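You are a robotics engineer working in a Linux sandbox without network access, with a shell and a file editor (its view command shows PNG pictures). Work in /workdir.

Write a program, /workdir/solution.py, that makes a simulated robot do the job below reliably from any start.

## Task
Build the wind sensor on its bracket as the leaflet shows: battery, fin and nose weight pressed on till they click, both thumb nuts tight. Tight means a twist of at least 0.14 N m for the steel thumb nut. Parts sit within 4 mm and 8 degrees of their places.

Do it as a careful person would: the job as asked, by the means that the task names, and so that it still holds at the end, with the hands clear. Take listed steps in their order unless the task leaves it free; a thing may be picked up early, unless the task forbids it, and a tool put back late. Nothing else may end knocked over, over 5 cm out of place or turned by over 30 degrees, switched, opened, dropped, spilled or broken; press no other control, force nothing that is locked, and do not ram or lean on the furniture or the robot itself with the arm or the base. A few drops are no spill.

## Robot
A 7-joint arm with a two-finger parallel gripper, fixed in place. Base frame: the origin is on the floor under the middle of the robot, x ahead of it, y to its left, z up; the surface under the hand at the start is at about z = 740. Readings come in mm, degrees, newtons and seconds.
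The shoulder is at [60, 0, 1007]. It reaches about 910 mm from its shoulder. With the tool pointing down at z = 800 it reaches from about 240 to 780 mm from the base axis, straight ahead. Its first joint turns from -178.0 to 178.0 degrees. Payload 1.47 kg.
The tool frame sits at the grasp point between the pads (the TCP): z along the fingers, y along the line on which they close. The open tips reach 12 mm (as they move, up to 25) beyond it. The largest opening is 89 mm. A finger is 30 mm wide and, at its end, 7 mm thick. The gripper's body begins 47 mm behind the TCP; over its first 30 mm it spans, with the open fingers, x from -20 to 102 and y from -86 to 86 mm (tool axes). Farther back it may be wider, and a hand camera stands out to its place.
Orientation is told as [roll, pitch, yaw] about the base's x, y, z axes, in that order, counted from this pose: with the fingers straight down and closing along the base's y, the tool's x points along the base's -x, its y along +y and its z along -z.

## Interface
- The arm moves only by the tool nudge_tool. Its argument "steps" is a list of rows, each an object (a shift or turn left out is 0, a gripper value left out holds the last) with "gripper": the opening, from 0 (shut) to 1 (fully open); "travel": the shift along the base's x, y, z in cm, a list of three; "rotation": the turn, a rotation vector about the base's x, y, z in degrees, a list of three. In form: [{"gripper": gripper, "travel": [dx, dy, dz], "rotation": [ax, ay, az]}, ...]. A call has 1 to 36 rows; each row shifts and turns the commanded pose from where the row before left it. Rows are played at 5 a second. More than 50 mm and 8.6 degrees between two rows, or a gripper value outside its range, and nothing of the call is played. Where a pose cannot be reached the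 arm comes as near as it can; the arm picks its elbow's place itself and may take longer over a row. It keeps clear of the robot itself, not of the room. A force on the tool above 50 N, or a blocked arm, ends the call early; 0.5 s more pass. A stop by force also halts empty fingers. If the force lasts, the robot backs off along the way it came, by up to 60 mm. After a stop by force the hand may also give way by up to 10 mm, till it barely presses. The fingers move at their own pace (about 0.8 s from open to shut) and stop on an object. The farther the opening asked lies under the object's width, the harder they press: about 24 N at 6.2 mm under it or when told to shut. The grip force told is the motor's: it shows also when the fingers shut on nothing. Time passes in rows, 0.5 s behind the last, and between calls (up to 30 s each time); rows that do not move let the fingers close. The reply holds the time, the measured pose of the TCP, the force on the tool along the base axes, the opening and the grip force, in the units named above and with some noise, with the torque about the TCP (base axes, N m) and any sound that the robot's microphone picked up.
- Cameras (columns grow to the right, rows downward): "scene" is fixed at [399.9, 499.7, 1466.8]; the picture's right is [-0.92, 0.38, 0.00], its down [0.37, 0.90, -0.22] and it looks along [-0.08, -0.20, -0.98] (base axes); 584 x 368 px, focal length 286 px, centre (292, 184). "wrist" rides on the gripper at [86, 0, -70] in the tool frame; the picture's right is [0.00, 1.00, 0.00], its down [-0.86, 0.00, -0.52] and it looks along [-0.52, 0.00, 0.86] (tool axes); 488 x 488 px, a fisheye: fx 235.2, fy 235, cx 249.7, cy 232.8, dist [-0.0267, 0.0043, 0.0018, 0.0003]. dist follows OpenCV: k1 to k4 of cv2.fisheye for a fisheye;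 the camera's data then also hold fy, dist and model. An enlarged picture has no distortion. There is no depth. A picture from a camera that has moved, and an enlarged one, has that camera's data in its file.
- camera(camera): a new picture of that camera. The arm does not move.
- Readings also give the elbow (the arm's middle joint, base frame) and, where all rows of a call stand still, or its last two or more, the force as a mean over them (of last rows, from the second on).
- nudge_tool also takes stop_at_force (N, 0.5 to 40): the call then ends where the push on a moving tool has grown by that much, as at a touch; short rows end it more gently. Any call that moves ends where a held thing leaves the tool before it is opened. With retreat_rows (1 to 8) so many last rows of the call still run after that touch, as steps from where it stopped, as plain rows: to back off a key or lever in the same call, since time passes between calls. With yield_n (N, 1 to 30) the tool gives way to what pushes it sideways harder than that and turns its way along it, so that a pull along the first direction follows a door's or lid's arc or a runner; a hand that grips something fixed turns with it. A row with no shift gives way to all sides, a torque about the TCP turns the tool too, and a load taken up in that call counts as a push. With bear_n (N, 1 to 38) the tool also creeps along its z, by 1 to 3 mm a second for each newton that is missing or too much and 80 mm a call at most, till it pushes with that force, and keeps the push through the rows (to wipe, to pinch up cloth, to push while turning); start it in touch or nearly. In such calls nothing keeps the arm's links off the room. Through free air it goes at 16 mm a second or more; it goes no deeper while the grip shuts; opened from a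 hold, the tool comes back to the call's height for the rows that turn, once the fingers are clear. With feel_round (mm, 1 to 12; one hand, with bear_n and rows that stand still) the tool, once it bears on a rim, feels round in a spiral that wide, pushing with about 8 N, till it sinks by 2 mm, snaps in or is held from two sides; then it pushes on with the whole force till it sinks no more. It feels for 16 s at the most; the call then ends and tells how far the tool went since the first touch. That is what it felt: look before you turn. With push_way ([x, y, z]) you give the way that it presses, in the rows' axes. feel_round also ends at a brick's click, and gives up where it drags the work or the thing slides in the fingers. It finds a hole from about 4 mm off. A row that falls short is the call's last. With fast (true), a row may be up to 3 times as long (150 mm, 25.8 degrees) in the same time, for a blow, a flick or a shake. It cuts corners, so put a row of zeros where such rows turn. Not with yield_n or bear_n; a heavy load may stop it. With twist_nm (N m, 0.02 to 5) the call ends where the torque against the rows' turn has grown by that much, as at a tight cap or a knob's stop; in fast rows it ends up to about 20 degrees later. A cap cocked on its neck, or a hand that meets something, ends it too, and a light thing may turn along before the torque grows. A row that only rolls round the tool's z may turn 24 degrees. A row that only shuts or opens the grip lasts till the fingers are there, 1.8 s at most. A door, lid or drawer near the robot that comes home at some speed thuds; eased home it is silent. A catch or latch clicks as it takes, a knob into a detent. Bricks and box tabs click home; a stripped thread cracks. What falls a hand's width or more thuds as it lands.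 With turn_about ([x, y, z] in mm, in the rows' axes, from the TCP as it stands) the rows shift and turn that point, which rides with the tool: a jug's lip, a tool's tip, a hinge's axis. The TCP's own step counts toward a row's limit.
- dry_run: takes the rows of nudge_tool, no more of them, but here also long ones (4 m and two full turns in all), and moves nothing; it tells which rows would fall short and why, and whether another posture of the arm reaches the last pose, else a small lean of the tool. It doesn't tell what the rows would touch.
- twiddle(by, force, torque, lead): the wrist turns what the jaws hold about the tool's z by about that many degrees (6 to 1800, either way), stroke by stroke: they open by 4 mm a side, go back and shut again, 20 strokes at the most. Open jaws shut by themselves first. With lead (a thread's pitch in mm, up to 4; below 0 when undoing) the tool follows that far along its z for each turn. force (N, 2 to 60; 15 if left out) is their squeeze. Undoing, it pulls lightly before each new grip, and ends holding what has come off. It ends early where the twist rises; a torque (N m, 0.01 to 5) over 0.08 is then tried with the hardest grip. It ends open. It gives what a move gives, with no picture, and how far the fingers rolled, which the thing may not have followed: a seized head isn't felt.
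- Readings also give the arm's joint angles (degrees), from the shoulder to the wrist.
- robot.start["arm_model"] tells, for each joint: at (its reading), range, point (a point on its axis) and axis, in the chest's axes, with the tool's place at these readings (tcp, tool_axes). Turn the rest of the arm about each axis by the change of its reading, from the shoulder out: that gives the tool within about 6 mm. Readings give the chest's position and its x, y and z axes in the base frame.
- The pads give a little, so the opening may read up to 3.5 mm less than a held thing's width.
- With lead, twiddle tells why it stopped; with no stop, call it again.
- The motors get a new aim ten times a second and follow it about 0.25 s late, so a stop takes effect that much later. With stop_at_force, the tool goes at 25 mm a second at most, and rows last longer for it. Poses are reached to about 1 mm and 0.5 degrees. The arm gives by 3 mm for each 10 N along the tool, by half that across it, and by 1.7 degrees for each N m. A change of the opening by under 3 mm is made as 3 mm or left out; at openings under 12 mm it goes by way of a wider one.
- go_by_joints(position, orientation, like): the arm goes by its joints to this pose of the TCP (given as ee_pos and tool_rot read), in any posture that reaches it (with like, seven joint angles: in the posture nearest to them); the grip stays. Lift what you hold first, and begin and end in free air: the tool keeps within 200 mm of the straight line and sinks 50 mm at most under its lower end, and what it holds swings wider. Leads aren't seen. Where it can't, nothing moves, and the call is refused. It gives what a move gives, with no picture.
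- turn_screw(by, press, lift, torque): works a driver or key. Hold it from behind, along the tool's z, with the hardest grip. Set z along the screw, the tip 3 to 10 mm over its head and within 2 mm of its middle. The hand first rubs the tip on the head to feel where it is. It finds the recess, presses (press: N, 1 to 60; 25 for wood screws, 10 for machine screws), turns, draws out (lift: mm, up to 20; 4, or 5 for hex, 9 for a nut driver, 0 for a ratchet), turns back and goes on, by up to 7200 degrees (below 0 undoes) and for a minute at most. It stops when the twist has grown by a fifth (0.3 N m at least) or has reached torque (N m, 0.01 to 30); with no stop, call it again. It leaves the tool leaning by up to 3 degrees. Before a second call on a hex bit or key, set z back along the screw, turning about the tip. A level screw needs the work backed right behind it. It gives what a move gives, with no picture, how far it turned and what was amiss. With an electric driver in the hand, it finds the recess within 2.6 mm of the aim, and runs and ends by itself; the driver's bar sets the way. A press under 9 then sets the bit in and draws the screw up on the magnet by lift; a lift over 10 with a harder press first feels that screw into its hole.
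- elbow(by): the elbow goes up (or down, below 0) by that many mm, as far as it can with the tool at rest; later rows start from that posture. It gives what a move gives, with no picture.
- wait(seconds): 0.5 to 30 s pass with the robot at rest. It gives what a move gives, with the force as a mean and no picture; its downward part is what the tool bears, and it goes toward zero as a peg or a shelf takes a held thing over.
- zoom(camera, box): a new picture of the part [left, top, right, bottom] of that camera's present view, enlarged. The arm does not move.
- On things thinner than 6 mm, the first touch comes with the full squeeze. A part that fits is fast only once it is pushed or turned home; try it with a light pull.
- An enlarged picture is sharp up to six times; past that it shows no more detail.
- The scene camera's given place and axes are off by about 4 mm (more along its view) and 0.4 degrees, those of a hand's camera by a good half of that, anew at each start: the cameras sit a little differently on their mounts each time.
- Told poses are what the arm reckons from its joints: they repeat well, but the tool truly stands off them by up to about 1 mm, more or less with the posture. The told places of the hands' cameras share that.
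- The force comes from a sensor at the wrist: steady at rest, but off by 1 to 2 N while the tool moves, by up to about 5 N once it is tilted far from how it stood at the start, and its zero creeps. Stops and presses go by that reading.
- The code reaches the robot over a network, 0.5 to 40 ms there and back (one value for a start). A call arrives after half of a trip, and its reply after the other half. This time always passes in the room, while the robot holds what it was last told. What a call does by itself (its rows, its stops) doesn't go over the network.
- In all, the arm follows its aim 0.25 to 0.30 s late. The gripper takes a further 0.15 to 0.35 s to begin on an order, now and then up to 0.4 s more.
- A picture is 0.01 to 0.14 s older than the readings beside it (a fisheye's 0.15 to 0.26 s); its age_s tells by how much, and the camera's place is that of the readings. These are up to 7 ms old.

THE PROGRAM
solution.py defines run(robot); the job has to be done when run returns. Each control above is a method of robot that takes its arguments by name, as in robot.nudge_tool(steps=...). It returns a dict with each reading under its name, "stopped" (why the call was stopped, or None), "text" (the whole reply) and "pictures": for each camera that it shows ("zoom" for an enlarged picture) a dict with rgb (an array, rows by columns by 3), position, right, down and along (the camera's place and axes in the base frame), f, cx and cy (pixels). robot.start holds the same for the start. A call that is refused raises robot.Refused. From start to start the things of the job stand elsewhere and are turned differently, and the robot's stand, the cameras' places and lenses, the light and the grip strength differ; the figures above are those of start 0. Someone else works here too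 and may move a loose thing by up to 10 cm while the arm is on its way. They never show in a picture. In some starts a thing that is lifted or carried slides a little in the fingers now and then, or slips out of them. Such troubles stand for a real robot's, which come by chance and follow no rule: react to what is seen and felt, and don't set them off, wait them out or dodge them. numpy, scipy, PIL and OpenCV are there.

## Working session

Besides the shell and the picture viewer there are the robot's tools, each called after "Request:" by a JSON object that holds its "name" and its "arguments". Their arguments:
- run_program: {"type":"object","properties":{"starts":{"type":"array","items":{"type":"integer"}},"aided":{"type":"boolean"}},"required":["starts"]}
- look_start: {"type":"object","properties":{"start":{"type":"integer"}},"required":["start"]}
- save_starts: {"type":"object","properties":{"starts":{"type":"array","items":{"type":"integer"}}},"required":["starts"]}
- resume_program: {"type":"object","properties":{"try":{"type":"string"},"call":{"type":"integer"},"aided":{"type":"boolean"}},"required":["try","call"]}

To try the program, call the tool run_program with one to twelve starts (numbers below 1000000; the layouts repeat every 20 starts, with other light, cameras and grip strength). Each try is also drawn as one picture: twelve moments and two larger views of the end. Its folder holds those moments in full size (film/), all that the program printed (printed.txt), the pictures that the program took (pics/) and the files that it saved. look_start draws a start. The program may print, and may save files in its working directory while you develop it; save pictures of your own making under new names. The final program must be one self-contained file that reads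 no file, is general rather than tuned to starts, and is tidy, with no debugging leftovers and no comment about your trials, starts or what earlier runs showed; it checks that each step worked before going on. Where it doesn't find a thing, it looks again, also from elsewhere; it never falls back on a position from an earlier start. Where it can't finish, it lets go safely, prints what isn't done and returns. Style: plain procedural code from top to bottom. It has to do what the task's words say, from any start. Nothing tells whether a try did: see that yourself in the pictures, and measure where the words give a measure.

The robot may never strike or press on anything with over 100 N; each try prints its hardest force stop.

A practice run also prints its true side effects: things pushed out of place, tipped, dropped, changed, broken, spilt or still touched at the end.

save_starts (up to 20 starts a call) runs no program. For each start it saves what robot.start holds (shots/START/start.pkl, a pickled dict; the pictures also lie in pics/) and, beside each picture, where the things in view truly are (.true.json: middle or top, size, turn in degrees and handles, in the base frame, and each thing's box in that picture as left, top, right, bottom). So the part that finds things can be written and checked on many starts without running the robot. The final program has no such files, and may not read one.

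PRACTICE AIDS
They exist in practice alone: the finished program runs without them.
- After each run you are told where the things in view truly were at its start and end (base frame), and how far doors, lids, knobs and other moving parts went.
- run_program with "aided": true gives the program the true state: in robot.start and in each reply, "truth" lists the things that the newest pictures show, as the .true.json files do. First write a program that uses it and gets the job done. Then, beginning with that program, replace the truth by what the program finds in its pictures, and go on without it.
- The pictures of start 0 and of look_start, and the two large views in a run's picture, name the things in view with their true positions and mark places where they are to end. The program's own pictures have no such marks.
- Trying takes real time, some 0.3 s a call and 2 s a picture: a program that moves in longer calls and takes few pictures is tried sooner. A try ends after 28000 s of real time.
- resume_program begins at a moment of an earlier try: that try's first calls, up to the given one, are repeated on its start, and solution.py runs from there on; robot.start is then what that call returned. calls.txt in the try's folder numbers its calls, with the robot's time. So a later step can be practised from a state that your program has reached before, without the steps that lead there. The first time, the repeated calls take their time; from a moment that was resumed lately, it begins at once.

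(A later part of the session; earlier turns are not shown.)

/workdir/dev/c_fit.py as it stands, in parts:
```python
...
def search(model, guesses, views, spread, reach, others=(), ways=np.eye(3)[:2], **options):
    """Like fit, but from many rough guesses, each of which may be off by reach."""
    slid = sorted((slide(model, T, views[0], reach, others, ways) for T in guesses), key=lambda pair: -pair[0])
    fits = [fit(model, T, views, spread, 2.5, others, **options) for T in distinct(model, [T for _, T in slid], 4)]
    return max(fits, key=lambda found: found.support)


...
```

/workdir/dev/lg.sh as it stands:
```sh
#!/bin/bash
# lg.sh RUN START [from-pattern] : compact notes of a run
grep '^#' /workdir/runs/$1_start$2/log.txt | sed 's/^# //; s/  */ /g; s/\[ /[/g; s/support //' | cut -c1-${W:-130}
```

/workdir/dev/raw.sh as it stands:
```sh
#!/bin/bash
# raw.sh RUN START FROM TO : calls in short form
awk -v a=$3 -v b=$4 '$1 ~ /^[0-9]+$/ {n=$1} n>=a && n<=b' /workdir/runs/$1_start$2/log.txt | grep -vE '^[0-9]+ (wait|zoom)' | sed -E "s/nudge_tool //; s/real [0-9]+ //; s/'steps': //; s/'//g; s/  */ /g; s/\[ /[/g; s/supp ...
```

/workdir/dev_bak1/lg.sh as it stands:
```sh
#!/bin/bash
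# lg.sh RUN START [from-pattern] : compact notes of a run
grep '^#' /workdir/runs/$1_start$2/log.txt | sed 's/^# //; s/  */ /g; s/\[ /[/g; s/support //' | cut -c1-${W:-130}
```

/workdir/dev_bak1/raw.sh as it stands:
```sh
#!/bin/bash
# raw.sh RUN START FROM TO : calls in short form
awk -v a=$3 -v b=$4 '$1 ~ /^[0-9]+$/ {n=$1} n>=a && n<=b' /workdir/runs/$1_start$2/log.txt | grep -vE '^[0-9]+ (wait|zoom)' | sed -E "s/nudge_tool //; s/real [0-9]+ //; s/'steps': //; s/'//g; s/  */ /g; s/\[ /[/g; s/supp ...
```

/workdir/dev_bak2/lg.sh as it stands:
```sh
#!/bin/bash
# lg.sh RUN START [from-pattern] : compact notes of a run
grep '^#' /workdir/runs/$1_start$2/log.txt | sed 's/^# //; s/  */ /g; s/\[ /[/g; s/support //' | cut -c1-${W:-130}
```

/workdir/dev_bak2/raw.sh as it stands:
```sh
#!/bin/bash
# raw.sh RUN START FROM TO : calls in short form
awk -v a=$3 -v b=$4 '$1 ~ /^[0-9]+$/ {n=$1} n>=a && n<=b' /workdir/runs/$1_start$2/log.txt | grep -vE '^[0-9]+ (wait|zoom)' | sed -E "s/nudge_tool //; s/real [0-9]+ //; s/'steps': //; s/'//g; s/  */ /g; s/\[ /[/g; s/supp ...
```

```bash
cd /workdir/dev; for s in 7 9 15 16 17 18 19; do echo "=== $s"; ./lg.sh 038 $s | awk '/^checkpoint 11/{f=1} f' | grep -v "no way to take" | head -24; done
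```

```text
=== 7
checkpoint 11 451
plan fin 13.723848960649851 9.5 0 [0. 0. 0.]
measure fin 126 [1.72 -0.95 -0.19 0. 0. -0.83] 0.99 124
measure fin 127 [-0.11 -0.25 -1.26 0.29 -0.1 0.07] 0.96 157
measure fin 128 [-0.61 0.06 -0.68 0.11 0.18 -0.58] 0.98 154
measure vane 130 [0.14 -0.31 -0.39 0.42 0.21 -0.11] 0.88 340
measure fin 131 [-0.07 -0.07 -0.46 -0.07 -0.04 -0.34] 0.98 154
felt [0.64 0.31 2.89 -0.17 5.1 0.06] [-0.1 0.5 0.5]
measure vane 133 [-0.44 -0.26 -0.72 0.93 1.9 -3.08] 0.73 675
measure fin 134 [0.65 -0.56 2.86 0.98 3.8 0.56] 0.82 209
sits fin [0.65 -0.56 2.86] 3.923856349731995
TROUBLE the fin doesn't seem to sit right
measure vane 136 [0.27 -0.09 0.82 -0.7 -0.17 0.16] 0.89 318
measure vane 139 [0.55 0.25 -0.39 0.18 0.52 -0.05] 0.98 404
review fin 137 [-1.81 -1.14 -0.28 -1.83 4.21 0.09] 0.5265698
TROUBLE the arm falls short
measure vane 143 [-0.99 -0.15 0.35 -1.05 0.02 -0.91] 0.89 330
measure vane 146 [-0.14 0.46 -0.27 0.95 -0.13 -0.13] 0.95 413
review fin 144 [-1.17 0.4 1.03 -0.69 -0.09 -0.24] 0.8903708
sits fin [-1.17 0.4 1.03] 0.6917936316721756
measure fin 148 [-0.59 -0.95 0.85 -0.02 0.45 1.11] 1.00 182
measure fin 149 [0.9 -0.11 0.26 -0.09 -0.29 0.35] 1.00 112
measure fin 150 [3.89 -0.03 -0.9 -0.02 -2.65 -0.16] 0.96 116
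measure vane 152 [0.28 -0.25 0.68 -0.53 -1.99 -0.28] 0.96 123
=== 9
checkpoint 11 517
plan fin 27.084835553085842 21.3 0 [0. 0. 0.]
measure fin 141 [0.33 -1.07 -0.02 0. 0. -0.48] 0.98 193
measure fin 142 [0.17 -0.73 -0.01 -0.55 -0.29 -0.62] 0.98 90
measure fin 143 [0.12 0.16 -0.05 0.47 -0.12 -0.15] 1.00 99
measure vane 145 [0. -0. 0. -0. 0. -0.] 0.00 0
measure vane 147 [-0.14 -0.36 0.07 0.37 0.07 0.09] 0.94 475
measure fin 148 [-0.61 0.62 -1.32 0.8 -0.41 1.28] 0.99 162
measure fin 149 [-0.16 -0.01 -0.51 -0. 0.31 -0.14] 1.00 163
felt [2.12 -0.73 4.45 -0.56 4.69 -0.18] [0.6 -0.5 1.7]
measure fin 150 [-7.47 -0.63 1.17 -2.48 3.9 -5.33] 0.57 98
TROUBLE the fingers missed the fin
measure vane 152 [-0.53 -0.08 -0.03 -0.37 2.08 -0.01] 0.84 394
measure vane 155 [-0.38 -0.05 -0.29 0.12 -0.25 0.16] 0.93 352
review fin 153 [1.1 -3.83 8.18 -10.61 -0.5 0.11] 0.348777
tumbled fin 158 [927.45 -155.28 752. ] ['0.84', '0.83', '0.57', '0.83', '0.57', '0.84', '0.59', '0.57', '0.83', '0.62', '0.53', '0
examine fin 158 ['0.32', '0.43', '0.39'] 659 [944.44 -178.3 755.44] [0.92 0.07 -0.38]
=== 15
checkpoint 11 505
plan fin 11.718415797692373 9.2 0 [0. 0. 0.]
measure fin 139 [0.74 -0.2 0.22 0. 0. -0.12] 1.00 183
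measure fin 140 [-0.09 -0.25 0.61 -0.62 -0.14 -0.77] 0.99 77
measure fin 141 [-0.05 -0.15 0.22 -0.2 0.04 -0.26] 1.00 78
measure vane 143 [-0.51 0.09 -0.25 0.29 2.29 2.27] 0.91 22
measure fin 144 [0.02 -0.03 0.08 -0.04 -0.01 0.01] 1.00 78
felt [0.27 0.59 7.52 -0.22 3.2 0.19] [0. 0.6 2.8]
borne [0.29 0.32 7.11 -0.13 3.1 0.15] [-0.1 0.7 4.2]
borne [0.23 1.03 7.11 -0.05 3.1 0.21] [0. 0.6 6.3]
measure fin 145 [0.04 -0.01 0.01 -0.01 -0.04 -0.05] 1.00 78
measure vane 147 [-0.01 0.15 -0. -0.1 0. 1.78] 1.00 25
measure fin 148 [-0.03 -0.01 0.02 -0.02 0.04 -0. ] 1.00 78
felt [0.78 0.28 2.93 -0.04 2.9 -0.27] [-0.5 0.4 -0.2]
measure vane 150 [0.13 -0.8 -0.12 -3.2 0.18 -6.33] 0.52 646
measure vane 152 [-0.93 -0.05 -0.11 0.56 -0.37 -6.63] 0.55 692
measure vane 154 [-0.42 0.11 -0.01 -0.8 -0.29 -7. ] 0.72 604
measure fin 155 [-0.04 0. -0.01 -0.31 -0.24 -1.55] 0.46 139
TROUBLE the fin doesn't seem to sit right
measure vane 157 [0.76 0.16 0.15 0.62 -0.2 -0.01] 0.82 329
measure vane 160 [-0.38 -0.08 0.05 0.34 0.59 0.27] 0.89 370
review fin 158 [3.95 -0.96 -0.86 -2.11 1.2 -3.71] 0.3240021
tumbled fin 163 [780.41 73.47 752. ] ['0.25', '0.22', '0.36', '0.25', '0.21', '0.19', '0.24', '0.20', '0.22', '0.23', '0.65', '0.2
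examine fin 163 ['0.24', '0.67', '0.41'] 625 [776.12 101.08 740.49] [0. 1. 0.]
=== 16
checkpoint 11 454
plan fin 1.1121024644839637 0.0 -60 [0. 0. 0.]
swing vane -60 vane 0.49719734161905527
measure vane 122 [0.2 0.76 0.41 1.24 -0.01 -0.07] 0.82 296
measure vane 123 [0.71 -0.74 -0.16 -1.63 0.26 1. ] 0.88 298
measure fin 124 [-0.65 0.54 -0.13 0. 0. -0.65] 1.00 196
measure fin 125 [-13.49 -0.15 5.96 -1.05 26.09 -0.35] 0.97 104
measure fin 126 [9.41 0.11 -0.41 0.24 -4.03 0.09] 1.00 70
measure vane 128 [0.12 -0.2 -0.17 -0.51 0.41 -0.14] 0.97 371
measure fin 129 [-0.25 0.03 0.01 0.64 -0. -0.32] 1.00 73
felt [0.2 -0.25 3.31 0.88 4.72 0.18] [0. 0.6 0.5]
measure vane 131 [-0.89 0.32 -0.79 1.4 1.66 1.95] 0.57 774
measure vane 133 [-1.04 -0.07 0.04 -1.41 1.59 -163.7 ] 0.53 166
measure vane 135 [-0.84 0.38 -0.28 1.93 1.23 1.64] 0.51 661
measure vane 137 [0. 0.29 -0.02 1.38 -0.07 1.59] 0.52 654
measure vane 139 [0.39 -1.59 -0.72 -3.05 4.88 2.22] 0.50 697
measure vane 141 [-0.92 0.13 -0.95 1.08 2.44 2.03] 0.62 714
measure fin 142 [4.13 -4.92 1.08 -0.04 -2.11 -1.25] 0.47 236
TROUBLE the fin doesn't seem to sit right
measure vane 144 [-0.13 -0.16 0.52 0.33 -1.39 0.06] 0.76 367
measure vane 147 [0.34 0.34 0.27 1.26 0.21 -0.1 ] 0.85 215
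review fin 145 [-1.28 5.38 -0.79 -6.48 -1.31 0.8 ] 0.41330647
tumbled fin 150 [504.04 199.67 752. ] ['0.66', '0.61', '0.60', '0.59', '0.63', '0.51', '0.65', '0.50', '0.50', '0.48', '0.25', '0.
examine fin 150 ['0.25', '0.14', '0.15'] 175 [543.63 210.58 804.48] [0.82 -0.2 0.54]
=== 17
checkpoint 11 501
plan fin 21.65986485396248 17.1 -30 [0. 0. 0.]
swing vane -30 vane 0.22501318924667726
measure vane 132 [0.2 -0.29 0.01 -0.83 0.7 0.17] 0.88 302
measure vane 133 [-0.14 -0.53 -0. -0.41 -0.47 0.31] 0.85 304
measure fin 134 [-0.98 0.13 -0.23 0. 0. -0.71] 0.99 191
measure fin 135 [0.02 0.07 -0.18 0.33 0.06 0.21] 1.00 127
measure fin 136 [-0.11 -0.29 -0.08 -0.18 0.06 0.07] 1.00 125
measure vane 138 [-0.96 0.47 -0.22 1.51 2.17 3.2 ] 1.00 12
measure fin 139 [-0.03 -0.21 -0.02 -0.1 0.04 0.4 ] 1.00 136
felt [0.3 0.51 7.03 -0.03 3.16 -0.08] [-0.1 0.6 1.8]
borne [0.63 0.7 6.44 0.04 3.06 -0.01] [-0.3 0.2 4.6]
borne [0.69 1.05 6.24 0.25 3.06 -0.09] [-0.1 0.2 5.5]
measure fin 140 [-4.64 -3.92 0.01 -3.24 -2.47 -8.55] 0.66 187
TROUBLE the fingers missed the fin
measure vane 142 [-0.31 0. 0.03 -0.23 -0.37 -2.96] 0.79 346
measure vane 145 [-0.05 -0.01 -0.28 0.3 -0.05 0.04] 0.90 253
review fin 143 [0.68 -3.21 5.81 -9.74 0.67 2.06] 0.36149013
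tumbled fin 148 [827.64 -232.11 752. ] ['0.10', '0.19', '0.13', '0.21', '0.17', '0.17', '0.17', '0.17', '0.20', '0.60', '0.24', '0
examine fin 148 ['0.19', '0.91', '0.55'] 631 [823.88 -209.03 741.13] [0. 1. 0.]
=== 18
checkpoint 11 473
plan fin 15.87511796903927 11.6 0 [0. 0. 0.]
measure fin 132 [-0.36 2.32 -0.76 0. 0. -1.46] 0.94 191
measure fin 133 [0.21 0.85 0.05 -0.03 0.37 -2.12] 0.93 167
measure fin 134 [0.05 -0.36 -0.13 0.03 -0.25 0.78] 0.93 164
measure vane 136 [-0.49 1.01 -0.23 0.45 0.19 0.32] 0.92 236
measure fin 137 [-0.04 0.01 -0.06 -0.01 0.01 0.1 ] 0.93 164
felt [0.8 0.36 2.94 -0.12 4.92 0.26] [0.1 0.4 0.5]
measure fin 138 [4.11 -10.36 -0.56 -1.07 1.14 2.06] 0.72 142
measure vane 140 [-2.06 -0.04 -1.56 0.14 2.26 -2.32] 0.85 707
measure fin 141 [-0.28 -0.38 -0.54 -0.27 0.65 -0.56] 0.95 207
sits fin [-0.28 -0.38 -0.54] 0.7062728029204064
TROUBLE the fin doesn't seem to sit right
measure vane 143 [1.42 0. 1.55 -0.49 -0.05 0.02] 0.84 380
measure vane 146 [-0.05 0.22 -0.2 0.93 -0.33 -0.13] 0.93 417
review fin 144 [-1.21 -0.09 1.32 -0.57 0.24 -0.48] 0.8435724
sits fin [-1.21 -0.09 1.32] 0.6214272146978641
measure fin 148 [2.07 1.02 0.37 0.09 -1.04 -0.5 ] 0.99 190
measure fin 149 [-0.58 -0.15 0.14 -0.12 0.76 0.35] 0.96 137
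measure fin 150 [0.19 -0.18 -0.08 -0.1 -0.14 0.1 ] 0.93 137
measure vane 152 [0.45 -0.75 0.45 -1.5 -0.66 0.65] 0.94 172
measure fin 153 [-0.44 0.25 0.01 0.16 0.22 -0.16] 0.96 136
felt [0.17 -0.79 3.52 0.67 3.91 -0.21] [-0.1 -0.5 0.2]
measure vane 155 [-1.49 0.43 -1.04 1.45 0.77 1.18] 0.82 742
=== 19
checkpoint 11 563
plan fin 4.20799727068397 3.2 0 [0. 0. 0.]
measure fin 146 [0.12 2.18 -0.24 0. 0. -1.38] 0.99 143
measure fin 147 [2.24 0.17 0.2 -0.11 -1.33 -0.27] 1.00 122
measure fin 148 [0.11 -0.14 0.29 -0.01 0.11 0.26] 0.99 124
measure vane 150 [-0.16 0.81 0.16 1.78 0.4 0.19] 0.91 164
measure fin 151 [0.07 0.11 0.13 0.02 0.06 -0.15] 1.00 124
felt [0.31 0.1 3.87 -1.5 4.83 -0.3 ] [0.1 0.2 2. ]
measure vane 153 [-0.54 -0.63 -0.49 -2.21 1.88 -0.34] 0.47 694
measure vane 155 [-1.97 0.06 -0.6 0.22 1.22 -1.06] 0.51 698
measure vane 157 [-1.52 -0.75 -0.36 -1.52 2.35 -0.51] 0.54 736
measure vane 159 [1.45 -0.69 -0.6 -1.53 5.14 0.16] 0.44 558
measure vane 161 [-1.8 -0.72 0.04 -2.23 2.45 -0.57] 0.60 700
measure vane 163 [-1.64 -0.81 -0.33 -1. 2.31 -0.43] 0.54 612
TROUBLE the vane isn't seen where it should be
measure vane 165 [-0.7 -0.38 -0.49 -0.84 2.1 -0.74] 0.82 359
measure vane 168 [-0.74 -0.46 0.29 -0.61 0.4 0.63] 0.88 381
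review fin 166 [0.53 -2.92 5.05 -13.25 7.97 -2.77] 0.26221702
tumbled fin 171 [517.61 -645.76 752. ] ['0.48', '0.56', '0.58', '0.64', '0.52', '0.55', '0.65', '0.55', '0.55', '0.55', '0.56', '0
examine fin 171 ['0.34', '0.22', '0.25'] 648 [516.17 -674.73 759.78] [0.92 -0.07 -0.38]
tumbled fin 175 [516.57 -639.82 752. ] ['0.51', '0.81', '0.81', '0.52', '0.81', '0.50', '0.81', '0.49', '0.50', '0.63', '0.60', '0
examine fin 175 ['0.32', '0.21', '0.19'] 661 [516.93 -675.91 754.44] [0.93 -0. -0.37]
```

```bash
cd /workdir/dev; for s in 7 15 16 19; do echo "=== $s"; n=$(grep -n '^# felt' ../runs/038_start$s/log.txt | awk -F: -v c=$(grep -n 'checkpoint 11' ../runs/038_start$s/log.txt | cut -d: -f1) '$1>c' | head -$([ $s = 15 ] && echo 2 || echo 1) | tail -1 | cut -d: -f1); a=$(head -$n ../runs/038_start$s/log.txt | grep -E '^[0-9]+ ' | tail -1 | cut -d' ' -f1); W=250 ./raw.sh 038 $s $((a-2)) $((a+7)); done
```

```text
=== 7
472 {(1,[-0.05,-0.05,-2.44],[0.08,-0.04,0.34])} [773.1,14.9,928.3] [-29.2,26.5,-150.2] [1.6,-0.7,0.6] [0.01,0.22,0.18] 33.6 28.3 [-10.5,58.1,-0.7,42.9,39.5,82.7,-54.1]  
473 {(9,[-0.3,0.33,-8.49],[0.0,0.0,-0.0]),stop_at_force: 3} [773.0,15.6,919.6] [-29.2,26.4,-150.3] [1.1,-0.5,0.4] [0.02,0.18,0.14] 33.6 28.5 [-10.4,58.1,-0.6,44.2,39.6,81.7,-54.8]  
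474 {(2,[-0.11,0.12,-3.0],[0.0,-0.0,-0.0]),stop_at_force: 4} [772.9,15.5,916.5] [-29.2,26.5,-150.3] [1.2,-0.6,0.8] [0.06,0.23,0.18] 33.6 28.5 [-10.4,58.1,-0.6,44.7,39.6,81.3,-55.1]  
# felt [0.64 0.31 2.89 -0.17 5.1 0.06] [-0.1 0.5 0.5]
475 {(8,[0.0,0.0,0.0],[0.0,0.0,0.0]),bear_n: 12.3,,yield_n: 2} [773.8,16.6,911.0] [-29.8,27.1,-150.3] [0.5,0.2,11.0] [0.27,0.33,0.23] 33.6 27.6 [-10.7,58.6,0.0,44.9,40.1,80.8,-56.0] {mean force: [0.44,-0.17,8.2]} 
476 {(8,[0.0,0.0,0.0],[0.0,0.0,0.0]),bear_n: 19.3,,yield_n: 2} [773.9,16.3,909.9] [-30.4,27.7,-150.6] [-0.3,0.1,18.6] [0.44,0.38,0.28] 33.6 28.2 [-11.1,58.7,0.4,45.3,40.5,80.6,-56.5] {mean force: [-0.28,0.22,17.17]} 
477 {(8,[0.0,0.0,0.0],[0.0,0.0,0.0]),bear_n: 25.3,,yield_n: 2} [774.2,16.3,908.7] [-30.5,28.0,-150.4] [-0.3,-0.5,25.3] [0.6,0.39,0.27] 33.6 27.6 [-11.2,59.1,0.6,44.8,40.6,80.7,-56.8] {mean force: [-0.24,-0.14,23.6]} 
478 {(8,[0.0,0.0,0.0],[0.0,0.0,0.0]),bear_n: 30.3,,yield_n: 2} [775.0,16.4,907.6] [-31.1,28.7,-150.7] [-0.6,0.7,30.4] [0.63,0.45,0.27] 33.6 28.2 [-11.5,59.2,1.0,45.3,41.1,80.3,-57.4] {mean force: [-0.38,-0.04,28.62]} 
479 {(1,[0.0,0.0,0.0],[0.0,0.0,0.0])} [774.8,17.2,906.7] [-31.2,28.7,-150.7] [1.7,-0.7,0.2] [0.07,0.22,0.19] 43.5 0.0 [-11.6,58.9,1.3,45.7,41.0,80.0,-57.5] {mean force: [1.45,-0.6,0.45]} 
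480 {(5,[-4.23,-26.07,30.04],[-0.0,-0.0,-0.0]),stop_at_force: 15} [766.8,-6.5,909.3] [-30.7,26.4,-150.6] [-1.9,3.4,0.7] [0.06,0.14,0.16] 44.1 2.1 [-13.1,59.6,0.6,43.2,39.2,83.5,-56.4]  
481 {(3,[-21.33,0.26,60.11],[-0.25,0.31,-0.01])} [745.6,-9.9,968.5] [-30.6,26.3,-150.9] [1.7,-1.0,-0.6] [0.13,0.22,0.2] 43.5 0.1 [-13.9,50.1,0.5,50.5,39.0,85.5,-55.3]  
=== 15
539 {(1,[-0.54,0.07,-2.53],[-0.01,-0.04,-0.0])} [772.1,110.8,926.3] [-1.0,33.0,137.5] [-0.4,-0.6,0.1] [0.08,-0.04,0.05] 4.1 25.9 [16.8,39.8,-1.9,75.5,-34.2,50.4,76.6]  
540 {(9,[-0.33,0.3,-8.49],[0.0,0.0,0.0]),stop_at_force: 3} [772.3,111.0,918.3] [-1.0,33.0,137.5] [-0.3,-0.4,0.3] [0.05,-0.01,0.03] 4.1 26.2 [16.9,40.3,-2.1,75.9,-34.5,49.6,77.2]  
541 {(2,[-0.13,0.11,-3.0],[0.0,0.0,0.0]),stop_at_force: 4} [772.2,110.9,915.0] [-1.0,33.0,137.5] [-0.5,-0.4,0.1] [0.06,-0.05,0.05] 4.1 26.1 [16.9,40.5,-2.2,76.1,-34.6,49.3,77.4]  
# felt [0.78 0.28 2.93 -0.04 2.9 -0.27] [-0.5 0.4 -0.2]
542 {(8,[0.0,0.0,0.0],[0.0,0.0,0.0]),bear_n: 12.3,,yield_n: 2} [772.7,111.2,882.9] [-1.3,33.3,137.5] [-1.7,-0.3,8.1] [0.03,0.11,0.05] 4.1 25.8 [17.4,42.7,-3.3,77.7,-35.9,45.5,80.0] {mean force: [-0.43,-0.3,2.19]} 
543 {(8,[0.0,0.0,0.0],[0.0,0.0,0.0]),bear_n: 19.3,,yield_n: 2} [773.6,112.5,881.6] [-2.0,33.7,137.2] [-2.5,-0.4,19.1] [0.0,0.1,0.07] 4.1 25.7 [17.7,42.7,-3.7,78.3,-36.3,44.4,80.8] {mean force: [-3.01,-0.54,16.51]} 
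544 {(8,[0.0,0.0,0.0],[0.0,0.0,0.0]),bear_n: 25.3,,yield_n: 2} [773.7,112.8,881.2] [-2.3,34.0,137.0] [-2.4,-1.1,25.2] [-0.05,0.14,0.1] 4.1 25.2 [17.9,42.6,-3.9,78.6,-36.7,43.8,81.3] {mean force: [-2.74,-1.09,23.75]} 
545 {(8,[0.0,0.0,0.0],[0.0,0.0,0.0]),bear_n: 30.3,,yield_n: 2} [773.6,112.9,881.2] [-2.7,34.3,136.8] [-1.9,-0.9,29.4] [-0.05,0.16,0.08] 4.1 25.3 [18.0,42.4,-4.2,79.1,-36.9,43.2,81.8] {mean force: [-2.64,-1.11,28.71]} 
546 {(1,[0.0,0.0,0.0],[0.0,0.0,0.0])} [774.6,114.7,883.9] [-2.8,34.3,136.8] [-0.1,-0.7,2.7] [0.11,-0.02,0.07] 13.9 0.0 [18.2,42.3,-4.3,78.9,-36.7,43.5,81.7] {mean force: [0.02,-0.7,2.13]} 
547 {(6,[-17.7,14.04,33.01],[0.0,0.0,0.0]),stop_at_force: 15} [774.2,114.7,883.6] [-2.9,34.4,136.8] [-0.3,0.0,2.4] [0.07,0.01,0.05] 13.9 0.0 [18.5,42.2,-4.7,79.2,-36.7,43.1,81.8] {stopped: stopped in row 2: the force on the tool changed by as much as
548 {(4,[-38.53,30.19,71.2],[-0.0,-0.0,0.0])} [734.9,143.4,953.1] [-2.9,34.4,136.7] [-0.1,-1.0,-0.2] [0.09,-0.01,0.07] 13.9 0.0 [22.1,31.5,-3.7,84.7,-35.9,49.7,81.9]  
=== 16
488 {(1,[0.33,-0.23,-2.52],[0.19,0.59,0.35])} [512.3,158.8,916.9] [-0.2,-18.9,-106.3] [-0.1,0.1,-0.6] [-0.02,-0.03,0.03] 4.0 25.7 [25.9,14.3,-0.2,106.5,-14.4,72.8,-42.1]  
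489 {(9,[0.13,0.42,-8.49],[-0.0,-0.0,-0.0]),stop_at_force: 3} [512.3,159.1,908.5] [-0.2,-18.9,-106.3] [-0.1,0.4,-0.5] [-0.05,-0.03,0.03] 4.0 26.1 [25.9,14.9,-0.2,107.2,-14.5,71.6,-41.7]  
490 {(2,[0.05,0.15,-3.0],[-0.0,-0.0,-0.0]),stop_at_force: 4} [512.5,159.2,905.5] [-0.2,-18.9,-106.3] [-0.1,0.9,-0.1] [-0.04,-0.06,0.04] 4.0 25.3 [25.8,15.1,-0.2,107.4,-14.5,71.1,-41.7]  
# felt [0.2 -0.25 3.31 0.88 4.72 0.18] [0. 0.6 0.5]
491 {(8,[0.0,0.0,0.0],[0.0,0.0,0.0]),bear_n: 11.4,,yield_n: 2} [514.5,160.0,900.8] [0.2,-19.8,-106.7] [-0.3,0.6,11.1] [-0.27,0.02,0.04] 4.0 25.2 [26.2,16.2,-0.2,106.8,-15.4,71.2,-40.6] {mean force: [-0.47,0.25,8.93]} 
492 {(8,[0.0,0.0,0.0],[0.0,0.0,0.0]),bear_n: 18.4,,yield_n: 2} [515.9,160.1,899.4] [0.2,-20.4,-106.6] [-1.2,-1.2,18.9] [-0.44,0.14,0.08] 4.0 25.1 [26.3,16.9,-0.2,106.0,-15.7,71.7,-40.4] {mean force: [-1.13,-0.67,16.98]} 
493 {(8,[0.0,0.0,0.0],[0.0,0.0,0.0]),bear_n: 24.4,,yield_n: 2} [516.6,160.9,898.3] [0.5,-20.4,-106.7] [-0.4,0.0,23.1] [-0.45,0.1,0.04] 4.0 25.4 [26.4,17.0,-0.2,106.2,-16.0,71.4,-40.1] {mean force: [-1.24,-0.73,22.76]} 
494 {(8,[0.0,0.0,0.0],[0.0,0.0,0.0]),bear_n: 29.4,,yield_n: 2} [517.8,164.1,894.1] [0.7,-20.1,-106.6] [0.8,4.0,24.9] [-0.43,0.08,0.02] 4.0 25.4 [26.5,17.5,0.0,106.3,-16.0,70.5,-39.8] {mean force: [-0.33,2.06,26.29]} 
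495 {(1,[0.0,0.0,0.0],[0.0,0.0,0.0])} [518.2,164.4,897.1] [0.7,-20.1,-106.6] [-0.3,0.3,-0.8] [-0.07,-0.05,0.03] 13.9 0.1 [26.5,17.3,0.0,105.9,-15.9,71.1,-39.9] {mean force: [-0.23,0.39,-0.4]} 
496 {(5,[3.46,13.31,37.56],[-0.0,0.0,0.0]),stop_at_force: 15} [516.2,172.5,914.1] [-0.2,-20.3,-106.3] [-0.1,0.5,-1.1] [-0.12,-0.02,0.03] 13.9 0.2 [26.8,17.0,0.7,103.3,-15.1,74.6,-40.3]  
497 {(3,[-0.15,-0.15,55.34],[0.02,0.4,-0.0])} [515.4,172.6,969.8] [-0.5,-20.6,-106.2] [-0.3,0.6,-0.3] [-0.1,-0.06,0.03] 13.9 0.1 [26.8,14.8,1.0,97.2,-14.7,83.3,-42.2]  
=== 19
584 {(1,[-0.07,0.25,-2.62],[-0.06,0.01,0.15])} [518.2,-520.4,926.4] [-0.1,2.0,88.8] [0.1,0.0,0.6] [-0.02,0.03,0.0] 3.9 25.1 [-47.9,50.7,-0.7,48.9,-0.7,78.8,42.9]  
585 {(9,[-0.06,0.43,-8.34],[0.0,0.0,0.0]),stop_at_force: 3} [517.8,-520.1,919.2] [-0.2,2.0,88.8] [0.4,-0.1,1.4] [0.01,0.07,-0.01] 3.9 24.9 [-47.9,50.5,-0.7,50.5,-0.7,77.5,42.9]  
586 {(2,[0.0,0.16,-3.0],[0.0,0.0,0.0]),stop_at_force: 4} [517.7,-519.9,916.5] [-0.2,1.9,88.8] [0.2,0.2,2.8] [0.02,0.04,0.0] 3.9 25.1 [-47.9,50.5,-0.7,51.0,-0.6,77.0,42.9]  
# felt [0.31 0.1 3.87 -1.5 4.83 -0.3 ] [0.1 0.2 2. ]
587 {(8,[0.0,0.0,0.0],[0.0,0.0,0.0]),bear_n: 12.8,,yield_n: 2} [518.6,-520.2,914.8] [-0.5,1.6,88.9] [0.4,0.3,12.3] [0.26,0.1,0.0] 3.9 25.2 [-48.1,50.8,-0.6,50.6,-0.3,77.0,42.7] {mean force: [0.01,0.5,10.06]} 
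588 {(8,[0.0,0.0,0.0],[0.0,0.0,0.0]),bear_n: 19.8,,yield_n: 2} [518.7,-523.4,910.8] [-0.6,1.8,88.9] [0.6,-3.5,17.6] [0.24,0.05,-0.01] 3.9 25.6 [-48.2,51.5,-0.7,50.1,-0.3,76.7,42.5] {mean force: [0.38,-1.25,16.69]} 
589 {(8,[0.0,0.0,0.0],[0.0,0.0,0.0]),bear_n: 25.8,,yield_n: 2} [517.6,-532.3,897.9] [-0.6,2.0,88.7] [1.0,-7.8,17.7] [0.25,0.06,-0.03] 3.9 25.2 [-48.6,53.7,-0.9,48.5,-0.2,76.0,42.2] {mean force: [0.57,-5.87,19.71]} 
590 {(8,[0.0,0.0,0.0],[0.0,0.0,0.0]),bear_n: 30.8,,yield_n: 2} [520.3,-533.6,893.5] [-0.7,2.7,89.5] [-0.3,-0.4,28.7] [0.13,0.07,0.06] 3.9 25.7 [-48.4,53.8,-1.0,49.3,-0.5,74.5,41.7] {mean force: [-1.14,-0.77,26.61]} 
591 {(1,[0.0,0.0,0.0],[0.0,0.0,0.0])} [520.2,-534.2,896.9] [-0.7,2.8,89.5] [0.3,-0.2,0.9] [0.0,0.06,-0.01] 14.1 0.0 [-48.3,53.5,-1.2,49.2,-0.4,74.8,41.6] {mean force: [0.28,-0.57,1.35],heard: thud} 
592 {(6,[-0.47,1.89,39.95],[0.0,0.0,0.0]),stop_at_force: 15} [516.4,-527.9,906.5] [0.7,1.4,89.5] [0.4,-0.2,0.8] [0.0,0.07,0.0] 14.1 0.0 [-48.0,54.3,-1.5,45.6,-0.2,79.5,41.7]  
593 {(5,[-4.82,31.61,52.53],[1.74,0.01,28.74])} [511.1,-496.7,958.4] [-0.1,-0.2,118.3] [0.2,-0.3,0.8] [0.02,0.05,-0.01] 14.1 0.0 [-49.5,45.6,3.4,52.2,-2.4,82.5,14.9]  
```

```bash
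cd /workdir/dev; cat > finlog.py <<'E'
import re,sys,glob
for f in sys.argv[1:]:
    L=open(f'/workdir/runs/{f}/log.txt').read().split('\n')
    i=[k for k,l in enumerate(L) if l.startswith('# plan fin')]
    if not i: continue
    print('==',f,L[i[0]][2:60])
    for l in L[i[0]:]:
        if l.startswith('# felt') or l.startswith('# sits') or l.startswith('# measure vane') and 0: print('  ',re.sub(' +',' ',l))
        if 'bear_n' in l:
            m=re.search(r"'bear_n': ([\d.]+).*real \d+ (\[.*?\]) (\[.*?\]) (\[.*?\]) (\[.*?\]) (\S+)",l); print('     ',*m.groups(),'CLICK' if 'snap' in l or 'click' in l else '')
E
python3 finlog.py 029_start0 029_start1 029_start2 032_start4 034_start3 037_start8 037_start10 037_start11 037_start14 038_start5 038_start6 038_start12 038_start13 038_start18
```

```text
== 029_start0 plan fin 3.6411470294974677 2.4 0 [0. 0. 0.]
   # felt [ 1.19 0.48 10.99 0.3 -0.17 0.01] [0.1, -0.7, 1.3]
      4 [689.1, 177.4, 900.9] [0.1, 11.0, 130.9] [0.5, -1.3, 2.6] [0.02, -0.08, 0.01] 4.1 
      4 [689.2, 177.0, 896.0] [0.4, 10.7, 130.9] [0.6, -1.2, 0.3] [-0.03, -0.11, 0.01] 4.1 
      12 [691.4, 178.7, 890.0] [-0.2, 10.5, 130.9] [-0.6, -0.3, 11.8] [0.06, 0.11, 0.04] 4.1 
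      19 [691.9, 178.6, 888.3] [-0.4, 10.5, 131.0] [-1.2, -0.7, 17.7] [0.08, 0.16, 0.13] 4.1 CLICK
   # sits fin [-4.91 -4.29 -1.21 0.08 -0.92 -1.47] 0.9199988595706126
   # sits fin [ 0.38 0.09 0.88 0.82 -0.27 -2.57] 0.8593855463948744
== 029_start1 plan fin 0.3889736688321084 0.0 0 [0. 0. 0.]
   # felt [ 0.44 -0.16 2.86 -0.19 -0.06 -0.09] [0.0, -0.5, 0.0]
      12 [461.7, -112.1, 888.1] [-0.7, 0.4, 84.7] [-0.4, -0.8, 11.7] [0.15, 0.08, 0.09] 4.1 
      19 [462.7, -112.5, 886.9] [-0.8, 0.2, 85.0] [-1.3, 0.3, 18.7] [0.3, 0.22, 0.26] 4.1 
      25 [463.8, -112.6, 886.2] [-0.9, 0.3, 85.2] [-3.5, -0.4, 24.2] [0.19, 0.26, 0.43] 4.1 
      30 [464.2, -113.2, 883.4] [-1.0, 0.5, 85.3] [-4.0, -0.7, 29.0] [0.14, 0.34, 0.47] 4.1 CLICK
   # sits fin [ 0.71 0.03 1.08 0.24 -0.49 -1.51] 0.5465894994618842
== 029_start2 plan fin 0.30750351706661755 0.0 0 [0. 0. 0.]
   # felt [ 0.62 0.46 10.01 -0.05 -0.17 -0.13] [-0.2, -0.8, 1.2]
      4 [562.3, -14.0, 899.3] [0.0, 0.3, 85.2] [-0.5, -1.5, 3.6] [0.12, -0.01, -0.02] 4.1 
      4 [562.3, -14.0, 899.2] [0.0, 0.3, 85.2] [-0.4, -1.4, 3.4] [0.09, -0.03, -0.02] 4.1 
      4 [562.2, -14.1, 899.1] [0.0, 0.3, 85.2] [-0.3, -1.2, 4.0] [0.09, 0.01, -0.02] 4.1 
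   # felt [ 0.16 0.07 3.03 0.15 0.22 -0.03] [0.0, -2.6, 0.5]
      12 [564.1, -14.9, 888.0] [-0.5, 0.9, 85.9] [-1.7, -3.5, 11.8] [0.22, 0.17, 0.13] 4.1 
      19 [565.4, -14.8, 886.9] [-0.7, 0.8, 86.2] [-3.3, -2.9, 18.4] [0.27, 0.23, 0.26] 4.1 
      25 [566.2, -15.2, 885.7] [-0.8, 0.8, 86.3] [-4.2, -3.6, 24.7] [0.22, 0.37, 0.36] 4.1 
      30 [567.1, -15.6, 883.5] [-1.0, 0.9, 86.5] [-4.7, -4.6, 28.8] [0.23, 0.4, 0.48] 4.4 CLICK
   # sits fin [ 0.11 0.03 0.69 0.26 -0.72 -1.03] 0.7675996457111783
== 032_start4 plan fin 1.9334773788949262 0.0 0 [0. 0. 0.]
   # felt [-0.9 -0.09 2.83 0.21 0.04 0.01] [-0.1 -0.1 0.5]
      12.7 [515.2, -412.2, 895.2] [-0.1, 1.9, 87.0] [-1.3, -0.1, 10.5] [0.36, -0.06, 0.07] 3.9 
      19.7 [516.6, -412.4, 893.4] [-0.5, 1.5, 87.1] [-1.6, 0.1, 18.3] [0.49, -0.05, 0.13] 3.9 
      25.7 [517.2, -413.6, 889.8] [-0.6, 1.5, 87.3] [-1.3, 0.1, 24.3] [0.48, 0.03, 0.11] 3.9 CLICK
   # sits fin [ 2.15 0.35 -1.12] 0.66844059048737
   # sits cup 1 [ 0.04 0.38 -0.27] 4.639676195167572
   # sits cup 3 [0.28 0.16 0.12] 6.128504948863425
   # sits cup 2 [-0.09 -0.13 0.32] 4.074904129681321
== 034_start3 plan fin 12.238649174864236 10.1 0 [0. 0. 0.]
   # felt [ 0.55 0.37 3.32 -1.17 5.23 0.07] [-0.3 0.1 0.7]
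      12.5 [796.8, 140.5, 900.5] [-1.3, 25.0, 130.5] [-1.2, 0.9, 10.7] [-0.03, 0.1, 0.04] 4.0 
      19.5 [797.2, 141.7, 898.2] [-1.5, 25.3, 130.7] [-1.8, 1.6, 18.3] [-0.08, 0.12, 0.05] 4.0 
      25.5 [797.6, 143.0, 897.1] [-1.4, 26.0, 131.2] [-1.9, 1.7, 24.7] [-0.18, 0.05, 0.03] 4.0 
      30.5 [797.3, 144.4, 895.6] [-1.0, 27.2, 131.6] [-1.7, 1.8, 30.6] [-0.18, 0.08, 0.03] 4.0 CLICK
   # sits fin [-0.68 1.02 0.26] 2.0199675915738857
   # sits cup 3 [ 0.01 -1.06 -1.95] 6.349591955628487
   # sits cup 1 [-0.02 -0.49 0.6 ] 3.08488592000989
   # sits cup 2 [ 1.36 -1.19 -1.01] 5.146611732945413
      6.4 [542.1, 427.8, 848.9] [2.0, -4.0, -74.4] [-1.4, -1.5, 6.8] [-0.21, 0.16, -0.07] 12.0 
      6.4 [544.7, 427.8, 849.4] [1.6, -3.4, -78.3] [-1.2, 1.2, 5.9] [-0.14, 0.12, -0.06] 12.0 
== 037_start8 plan fin 11.789910167071204 9.8 0 [0. 0. 0.]
   # felt [ 0.32 0.57 3.95 -0.27 5.28 -0.12] [0. 0.2 2.2]
      11.2 [720.5, 211.5, 899.1] [-0.6, 4.7, 131.1] [1.3, 2.4, 8.7] [-0.05, -0.02, -0.14] 4.1 
      18.2 [721.6, 212.8, 897.2] [-0.7, 4.9, 131.2] [-0.6, 1.3, 17.8] [-0.13, 0.01, 0.07] 4.1 CLICK
   # sits fin [-0.47 -0.03 0.01] 0.42419477187494725
   # sits cup 2 [ 0.11 -0.36 -0.65] 3.939389794425134
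   # sits cup 1 [-0.22 0.21 0.64] 4.086658682059292
   # sits cup 3 [ 0.18 -0.31 -0.84] 3.746844850881229
== 037_start10 plan fin 17.13798281170265 11.6 0 [0. 0. 0.]
   # felt [ 0.26 -0.42 3.68 -0.21 5.19 -0. ] [0.7 0.2 0.2]
      12.7 [831.7, 116.3, 899.8] [-0.5, 36.7, 134.7] [-1.5, 0.6, 11.5] [0.09, 0.2, 0.01] 4.0 
      19.7 [833.1, 115.5, 897.0] [-0.4, 35.8, 134.7] [0.5, -0.6, 18.7] [0.08, 0.15, 0.0] 4.0 CLICK
   # sits fin [-0.1 0.56 -0.25] 1.1171981789495415
   # sits cup 1 [ 0.42 0.42 -0.08] 6.222032523456107
   # sits cup 2 [ 0.1 0.18 -0.22] 4.274895975309656
   # sits cup 3 [-0.03 0.45 -0.82] 3.124726029391976
== 037_start11 plan fin 6.146727436741313 3.6 0 [0. 0. 0.]
   # felt [ 0.3 -0.87 2.87 0.01 4.04 0.2 ] [-1.3 0.1 -0.5]
      12.6 [364.9, 513.3, 896.4] [-0.4, 15.0, 175.5] [-2.0, -0.2, 11.6] [-0.13, 0.19, 0.02] 4.0 
      19.6 [364.6, 514.3, 894.5] [-0.5, 15.1, 175.9] [-1.9, 0.0, 18.2] [-0.19, 0.31, 0.03] 4.0 CLICK
   # sits fin [-0.01 0.31 0.14] 0.36167036256724816
   # sits cup 1 [ 0.44 0.22 -1.14] 5.250669527436895
   # sits cup 2 [ 0.42 -0.42 -1.16] 3.4260199408247507
   # sits cup 3 [-0.24 -0.22 -1.17] 2.1343016704156152
== 037_start14 plan fin 19.31880981226324 11.9 -120 [0. 0. 0.]
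   # felt [ 0.25 0.04 3.61 0.12 4.81 -0.05] [ 0.1 -0.3 0.9]
      11.8 [536.8, 278.0, 897.8] [-0.1, 6.2, -170.2] [-1.9, -0.1, 11.4] [-0.15, 0.09, -0.03] 4.0 
      18.8 [535.3, 278.0, 895.8] [-0.2, 7.7, -170.4] [-1.4, -0.1, 18.6] [-0.15, -0.15, -0.04] 4.0 CLICK
   # sits fin [-1.13 -0.46 1.31] 0.8793375009592747
   # sits cup 2 [0.1 0.67 0.14] 3.9738231563855315
   # sits cup 1 [ 0.85 -0.56 -0.85] 7.257370569906076
   # sits cup 3 [ 0.06 0.02 -0.1 ] 4.827927114879363
== 038_start5 plan fin 27.331251131174323 19.7 0 [0. 0. 0.]
   # felt [-0.1 -0.17 2.84 -0.17 4.69 -0.23] [ 0.5 -0.4 0.1]
      12.5 [764.1, 180.0, 898.8] [-0.4, 17.2, 134.8] [0.6, -0.2, 11.4] [0.08, 0.27, -0.01] 4.1 
      19.5 [766.2, 179.8, 896.0] [-0.3, 16.5, 135.2] [1.1, -0.6, 18.2] [0.17, 0.27, -0.02] 4.1 CLICK
   # sits fin [-0.38 0.1 0.02] 0.31914147236358353
   # sits cup 2 [ 0.25 -0.2 -0. ] 5.537610196226169
   # sits cup 3 [-0. -0.26 -0.15] 3.4108565652730225
   # sits cup 1 [-0.2 0.25 -1.56] 2.582031770480629
      6.7 [509.8, 464.3, 848.6] [0.2, -5.5, -77.1] [0.0, -1.3, 5.8] [-0.03, 0.15, -0.03] 11.8 
== 038_start6 plan fin 1.0883371077762658 0.0 0 [0. 0. 0.]
   # felt [ 0.96 0.3 3.17 1.26 4.83 -0.11] [0.1 0. 0.3]
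      11.6 [616.6, -65.9, 893.6] [0.1, -3.5, 86.9] [0.2, -0.7, 10.1] [0.04, 0.24, 0.12] 4.1 
      18.6 [617.7, -66.4, 892.1] [0.0, -4.1, 87.5] [0.0, -0.7, 18.2] [0.07, 0.25, 0.14] 4.1 
      24.6 [618.5, -66.5, 890.8] [-0.1, -4.2, 87.8] [-0.8, -0.5, 24.0] [0.16, 0.35, 0.25] 4.1 CLICK
   # sits fin [-0.98 0.06 -0.07] 0.8886612515209508
   # sits cup 2 [ 0.16 -0.16 0.61] 5.2504683078946055
   # sits cup 1 [ 0.52 -0.1 -1.01] 3.105041668624455
   # sits cup 3 [-0.46 0.17 -1.36] 3.8364066905625465
== 038_start12 plan fin 4.621878142112811 3.6 0 [0. 0. 0.]
   # felt [ 0.16 -0.07 2.95 0.26 4.88 0.21] [0.1 0.6 0.7]
      11.4 [615.1, -465.0, 905.4] [-1.0, 15.9, 86.5] [0.1, 2.0, 10.4] [-0.03, 0.08, 0.07] 4.0 
      18.4 [614.0, -464.6, 896.1] [-0.5, 15.6, 86.7] [0.8, 0.8, 11.1] [0.18, 0.06, 0.0] 4.0 CLICK
   # sits fin [-0.49 0.06 -1.06] 0.47112855350822536
   # sits cup 2 [-0.08 0.22 -1.1 ] 3.106423889496191
   # sits cup 3 [ 0.4 -0.05 -0.41] 5.239207304905639
   # sits cup 1 [-0.08 -0.3 -0.15] 4.5149877824451785
== 038_start13 plan fin 30.36051085144859 25.1 0 [0. 0. 0.]
   # felt [-0.06 -0.04 3.51 -0.06 4.7 0.16] [ 0. 0.2 -0.2]
      11.3 [801.7, 79.1, 897.8] [0.0, 22.9, 135.5] [-1.2, -0.6, 10.0] [0.23, 0.09, 0.06] 4.0 
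      18.3 [802.9, 78.1, 895.3] [-0.1, 21.9, 135.5] [-0.1, -0.9, 17.5] [0.21, 0.12, 0.04] 4.0 CLICK
   # sits fin [-0.37 0.15 0.25] 0.365385156062551
   # sits cup 3 [ 0.4 0.08 -0.3 ] 3.779799997600535
   # sits cup 2 [ 0.21 -0.26 0.31] 5.319851860428844
   # sits cup 1 [-0.07 0.15 0.38] 4.110083266571597
== 038_start18 plan fin 15.87511796903927 11.6 0 [0. 0. 0.]
   # felt [ 0.8 0.36 2.94 -0.12 4.92 0.26] [0.1 0.4 0.5]
      12.7 [559.6, -471.3, 898.8] [-0.6, 1.4, 86.3] [1.1, 0.8, 11.1] [0.12, -0.02, -0.04] 4.1 
      19.7 [561.1, -471.2, 896.5] [-1.1, 1.3, 86.6] [0.4, 1.5, 19.2] [0.18, -0.05, 0.01] 4.1 
      25.7 [562.1, -471.5, 895.6] [-1.4, 1.2, 86.8] [0.7, 1.6, 25.2] [0.11, -0.09, 0.01] 4.1 
      30.7 [562.6, -471.6, 894.7] [-1.7, 1.1, 86.9] [0.6, 1.6, 30.0] [0.07, -0.09, 0.05] 4.1 
   # sits fin [-0.28 -0.38 -0.54] 0.7062728029204064
   # sits fin [-1.21 -0.09 1.32] 0.6214272146978641
   # felt [ 0.17 -0.79 3.52 0.67 3.91 -0.21] [-0.1 -0.5 0.2]
      12.4 [560.8, -467.6, 894.2] [-0.3, -2.4, 84.7] [-0.2, -0.1, 11.4] [0.15, 0.04, 0.05] 4.1 
      19.4 [561.7, -467.5, 892.1] [-0.4, -2.9, 85.1] [-0.1, 1.7, 18.3] [0.3, 0.07, 0.09] 4.1 CLICK
   # sits fin [-0.22 0.27 0.69] 1.4326547073496863
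   # sits cup 2 [ 0.2 -0.19 -0.35] 5.410795285006527
   # sits cup 3 [ 0.35 -0.52 -0.14] 5.613808663773548
   # sits cup 1 [-0.25 0.36 -1.08] 2.3510532655472405
```

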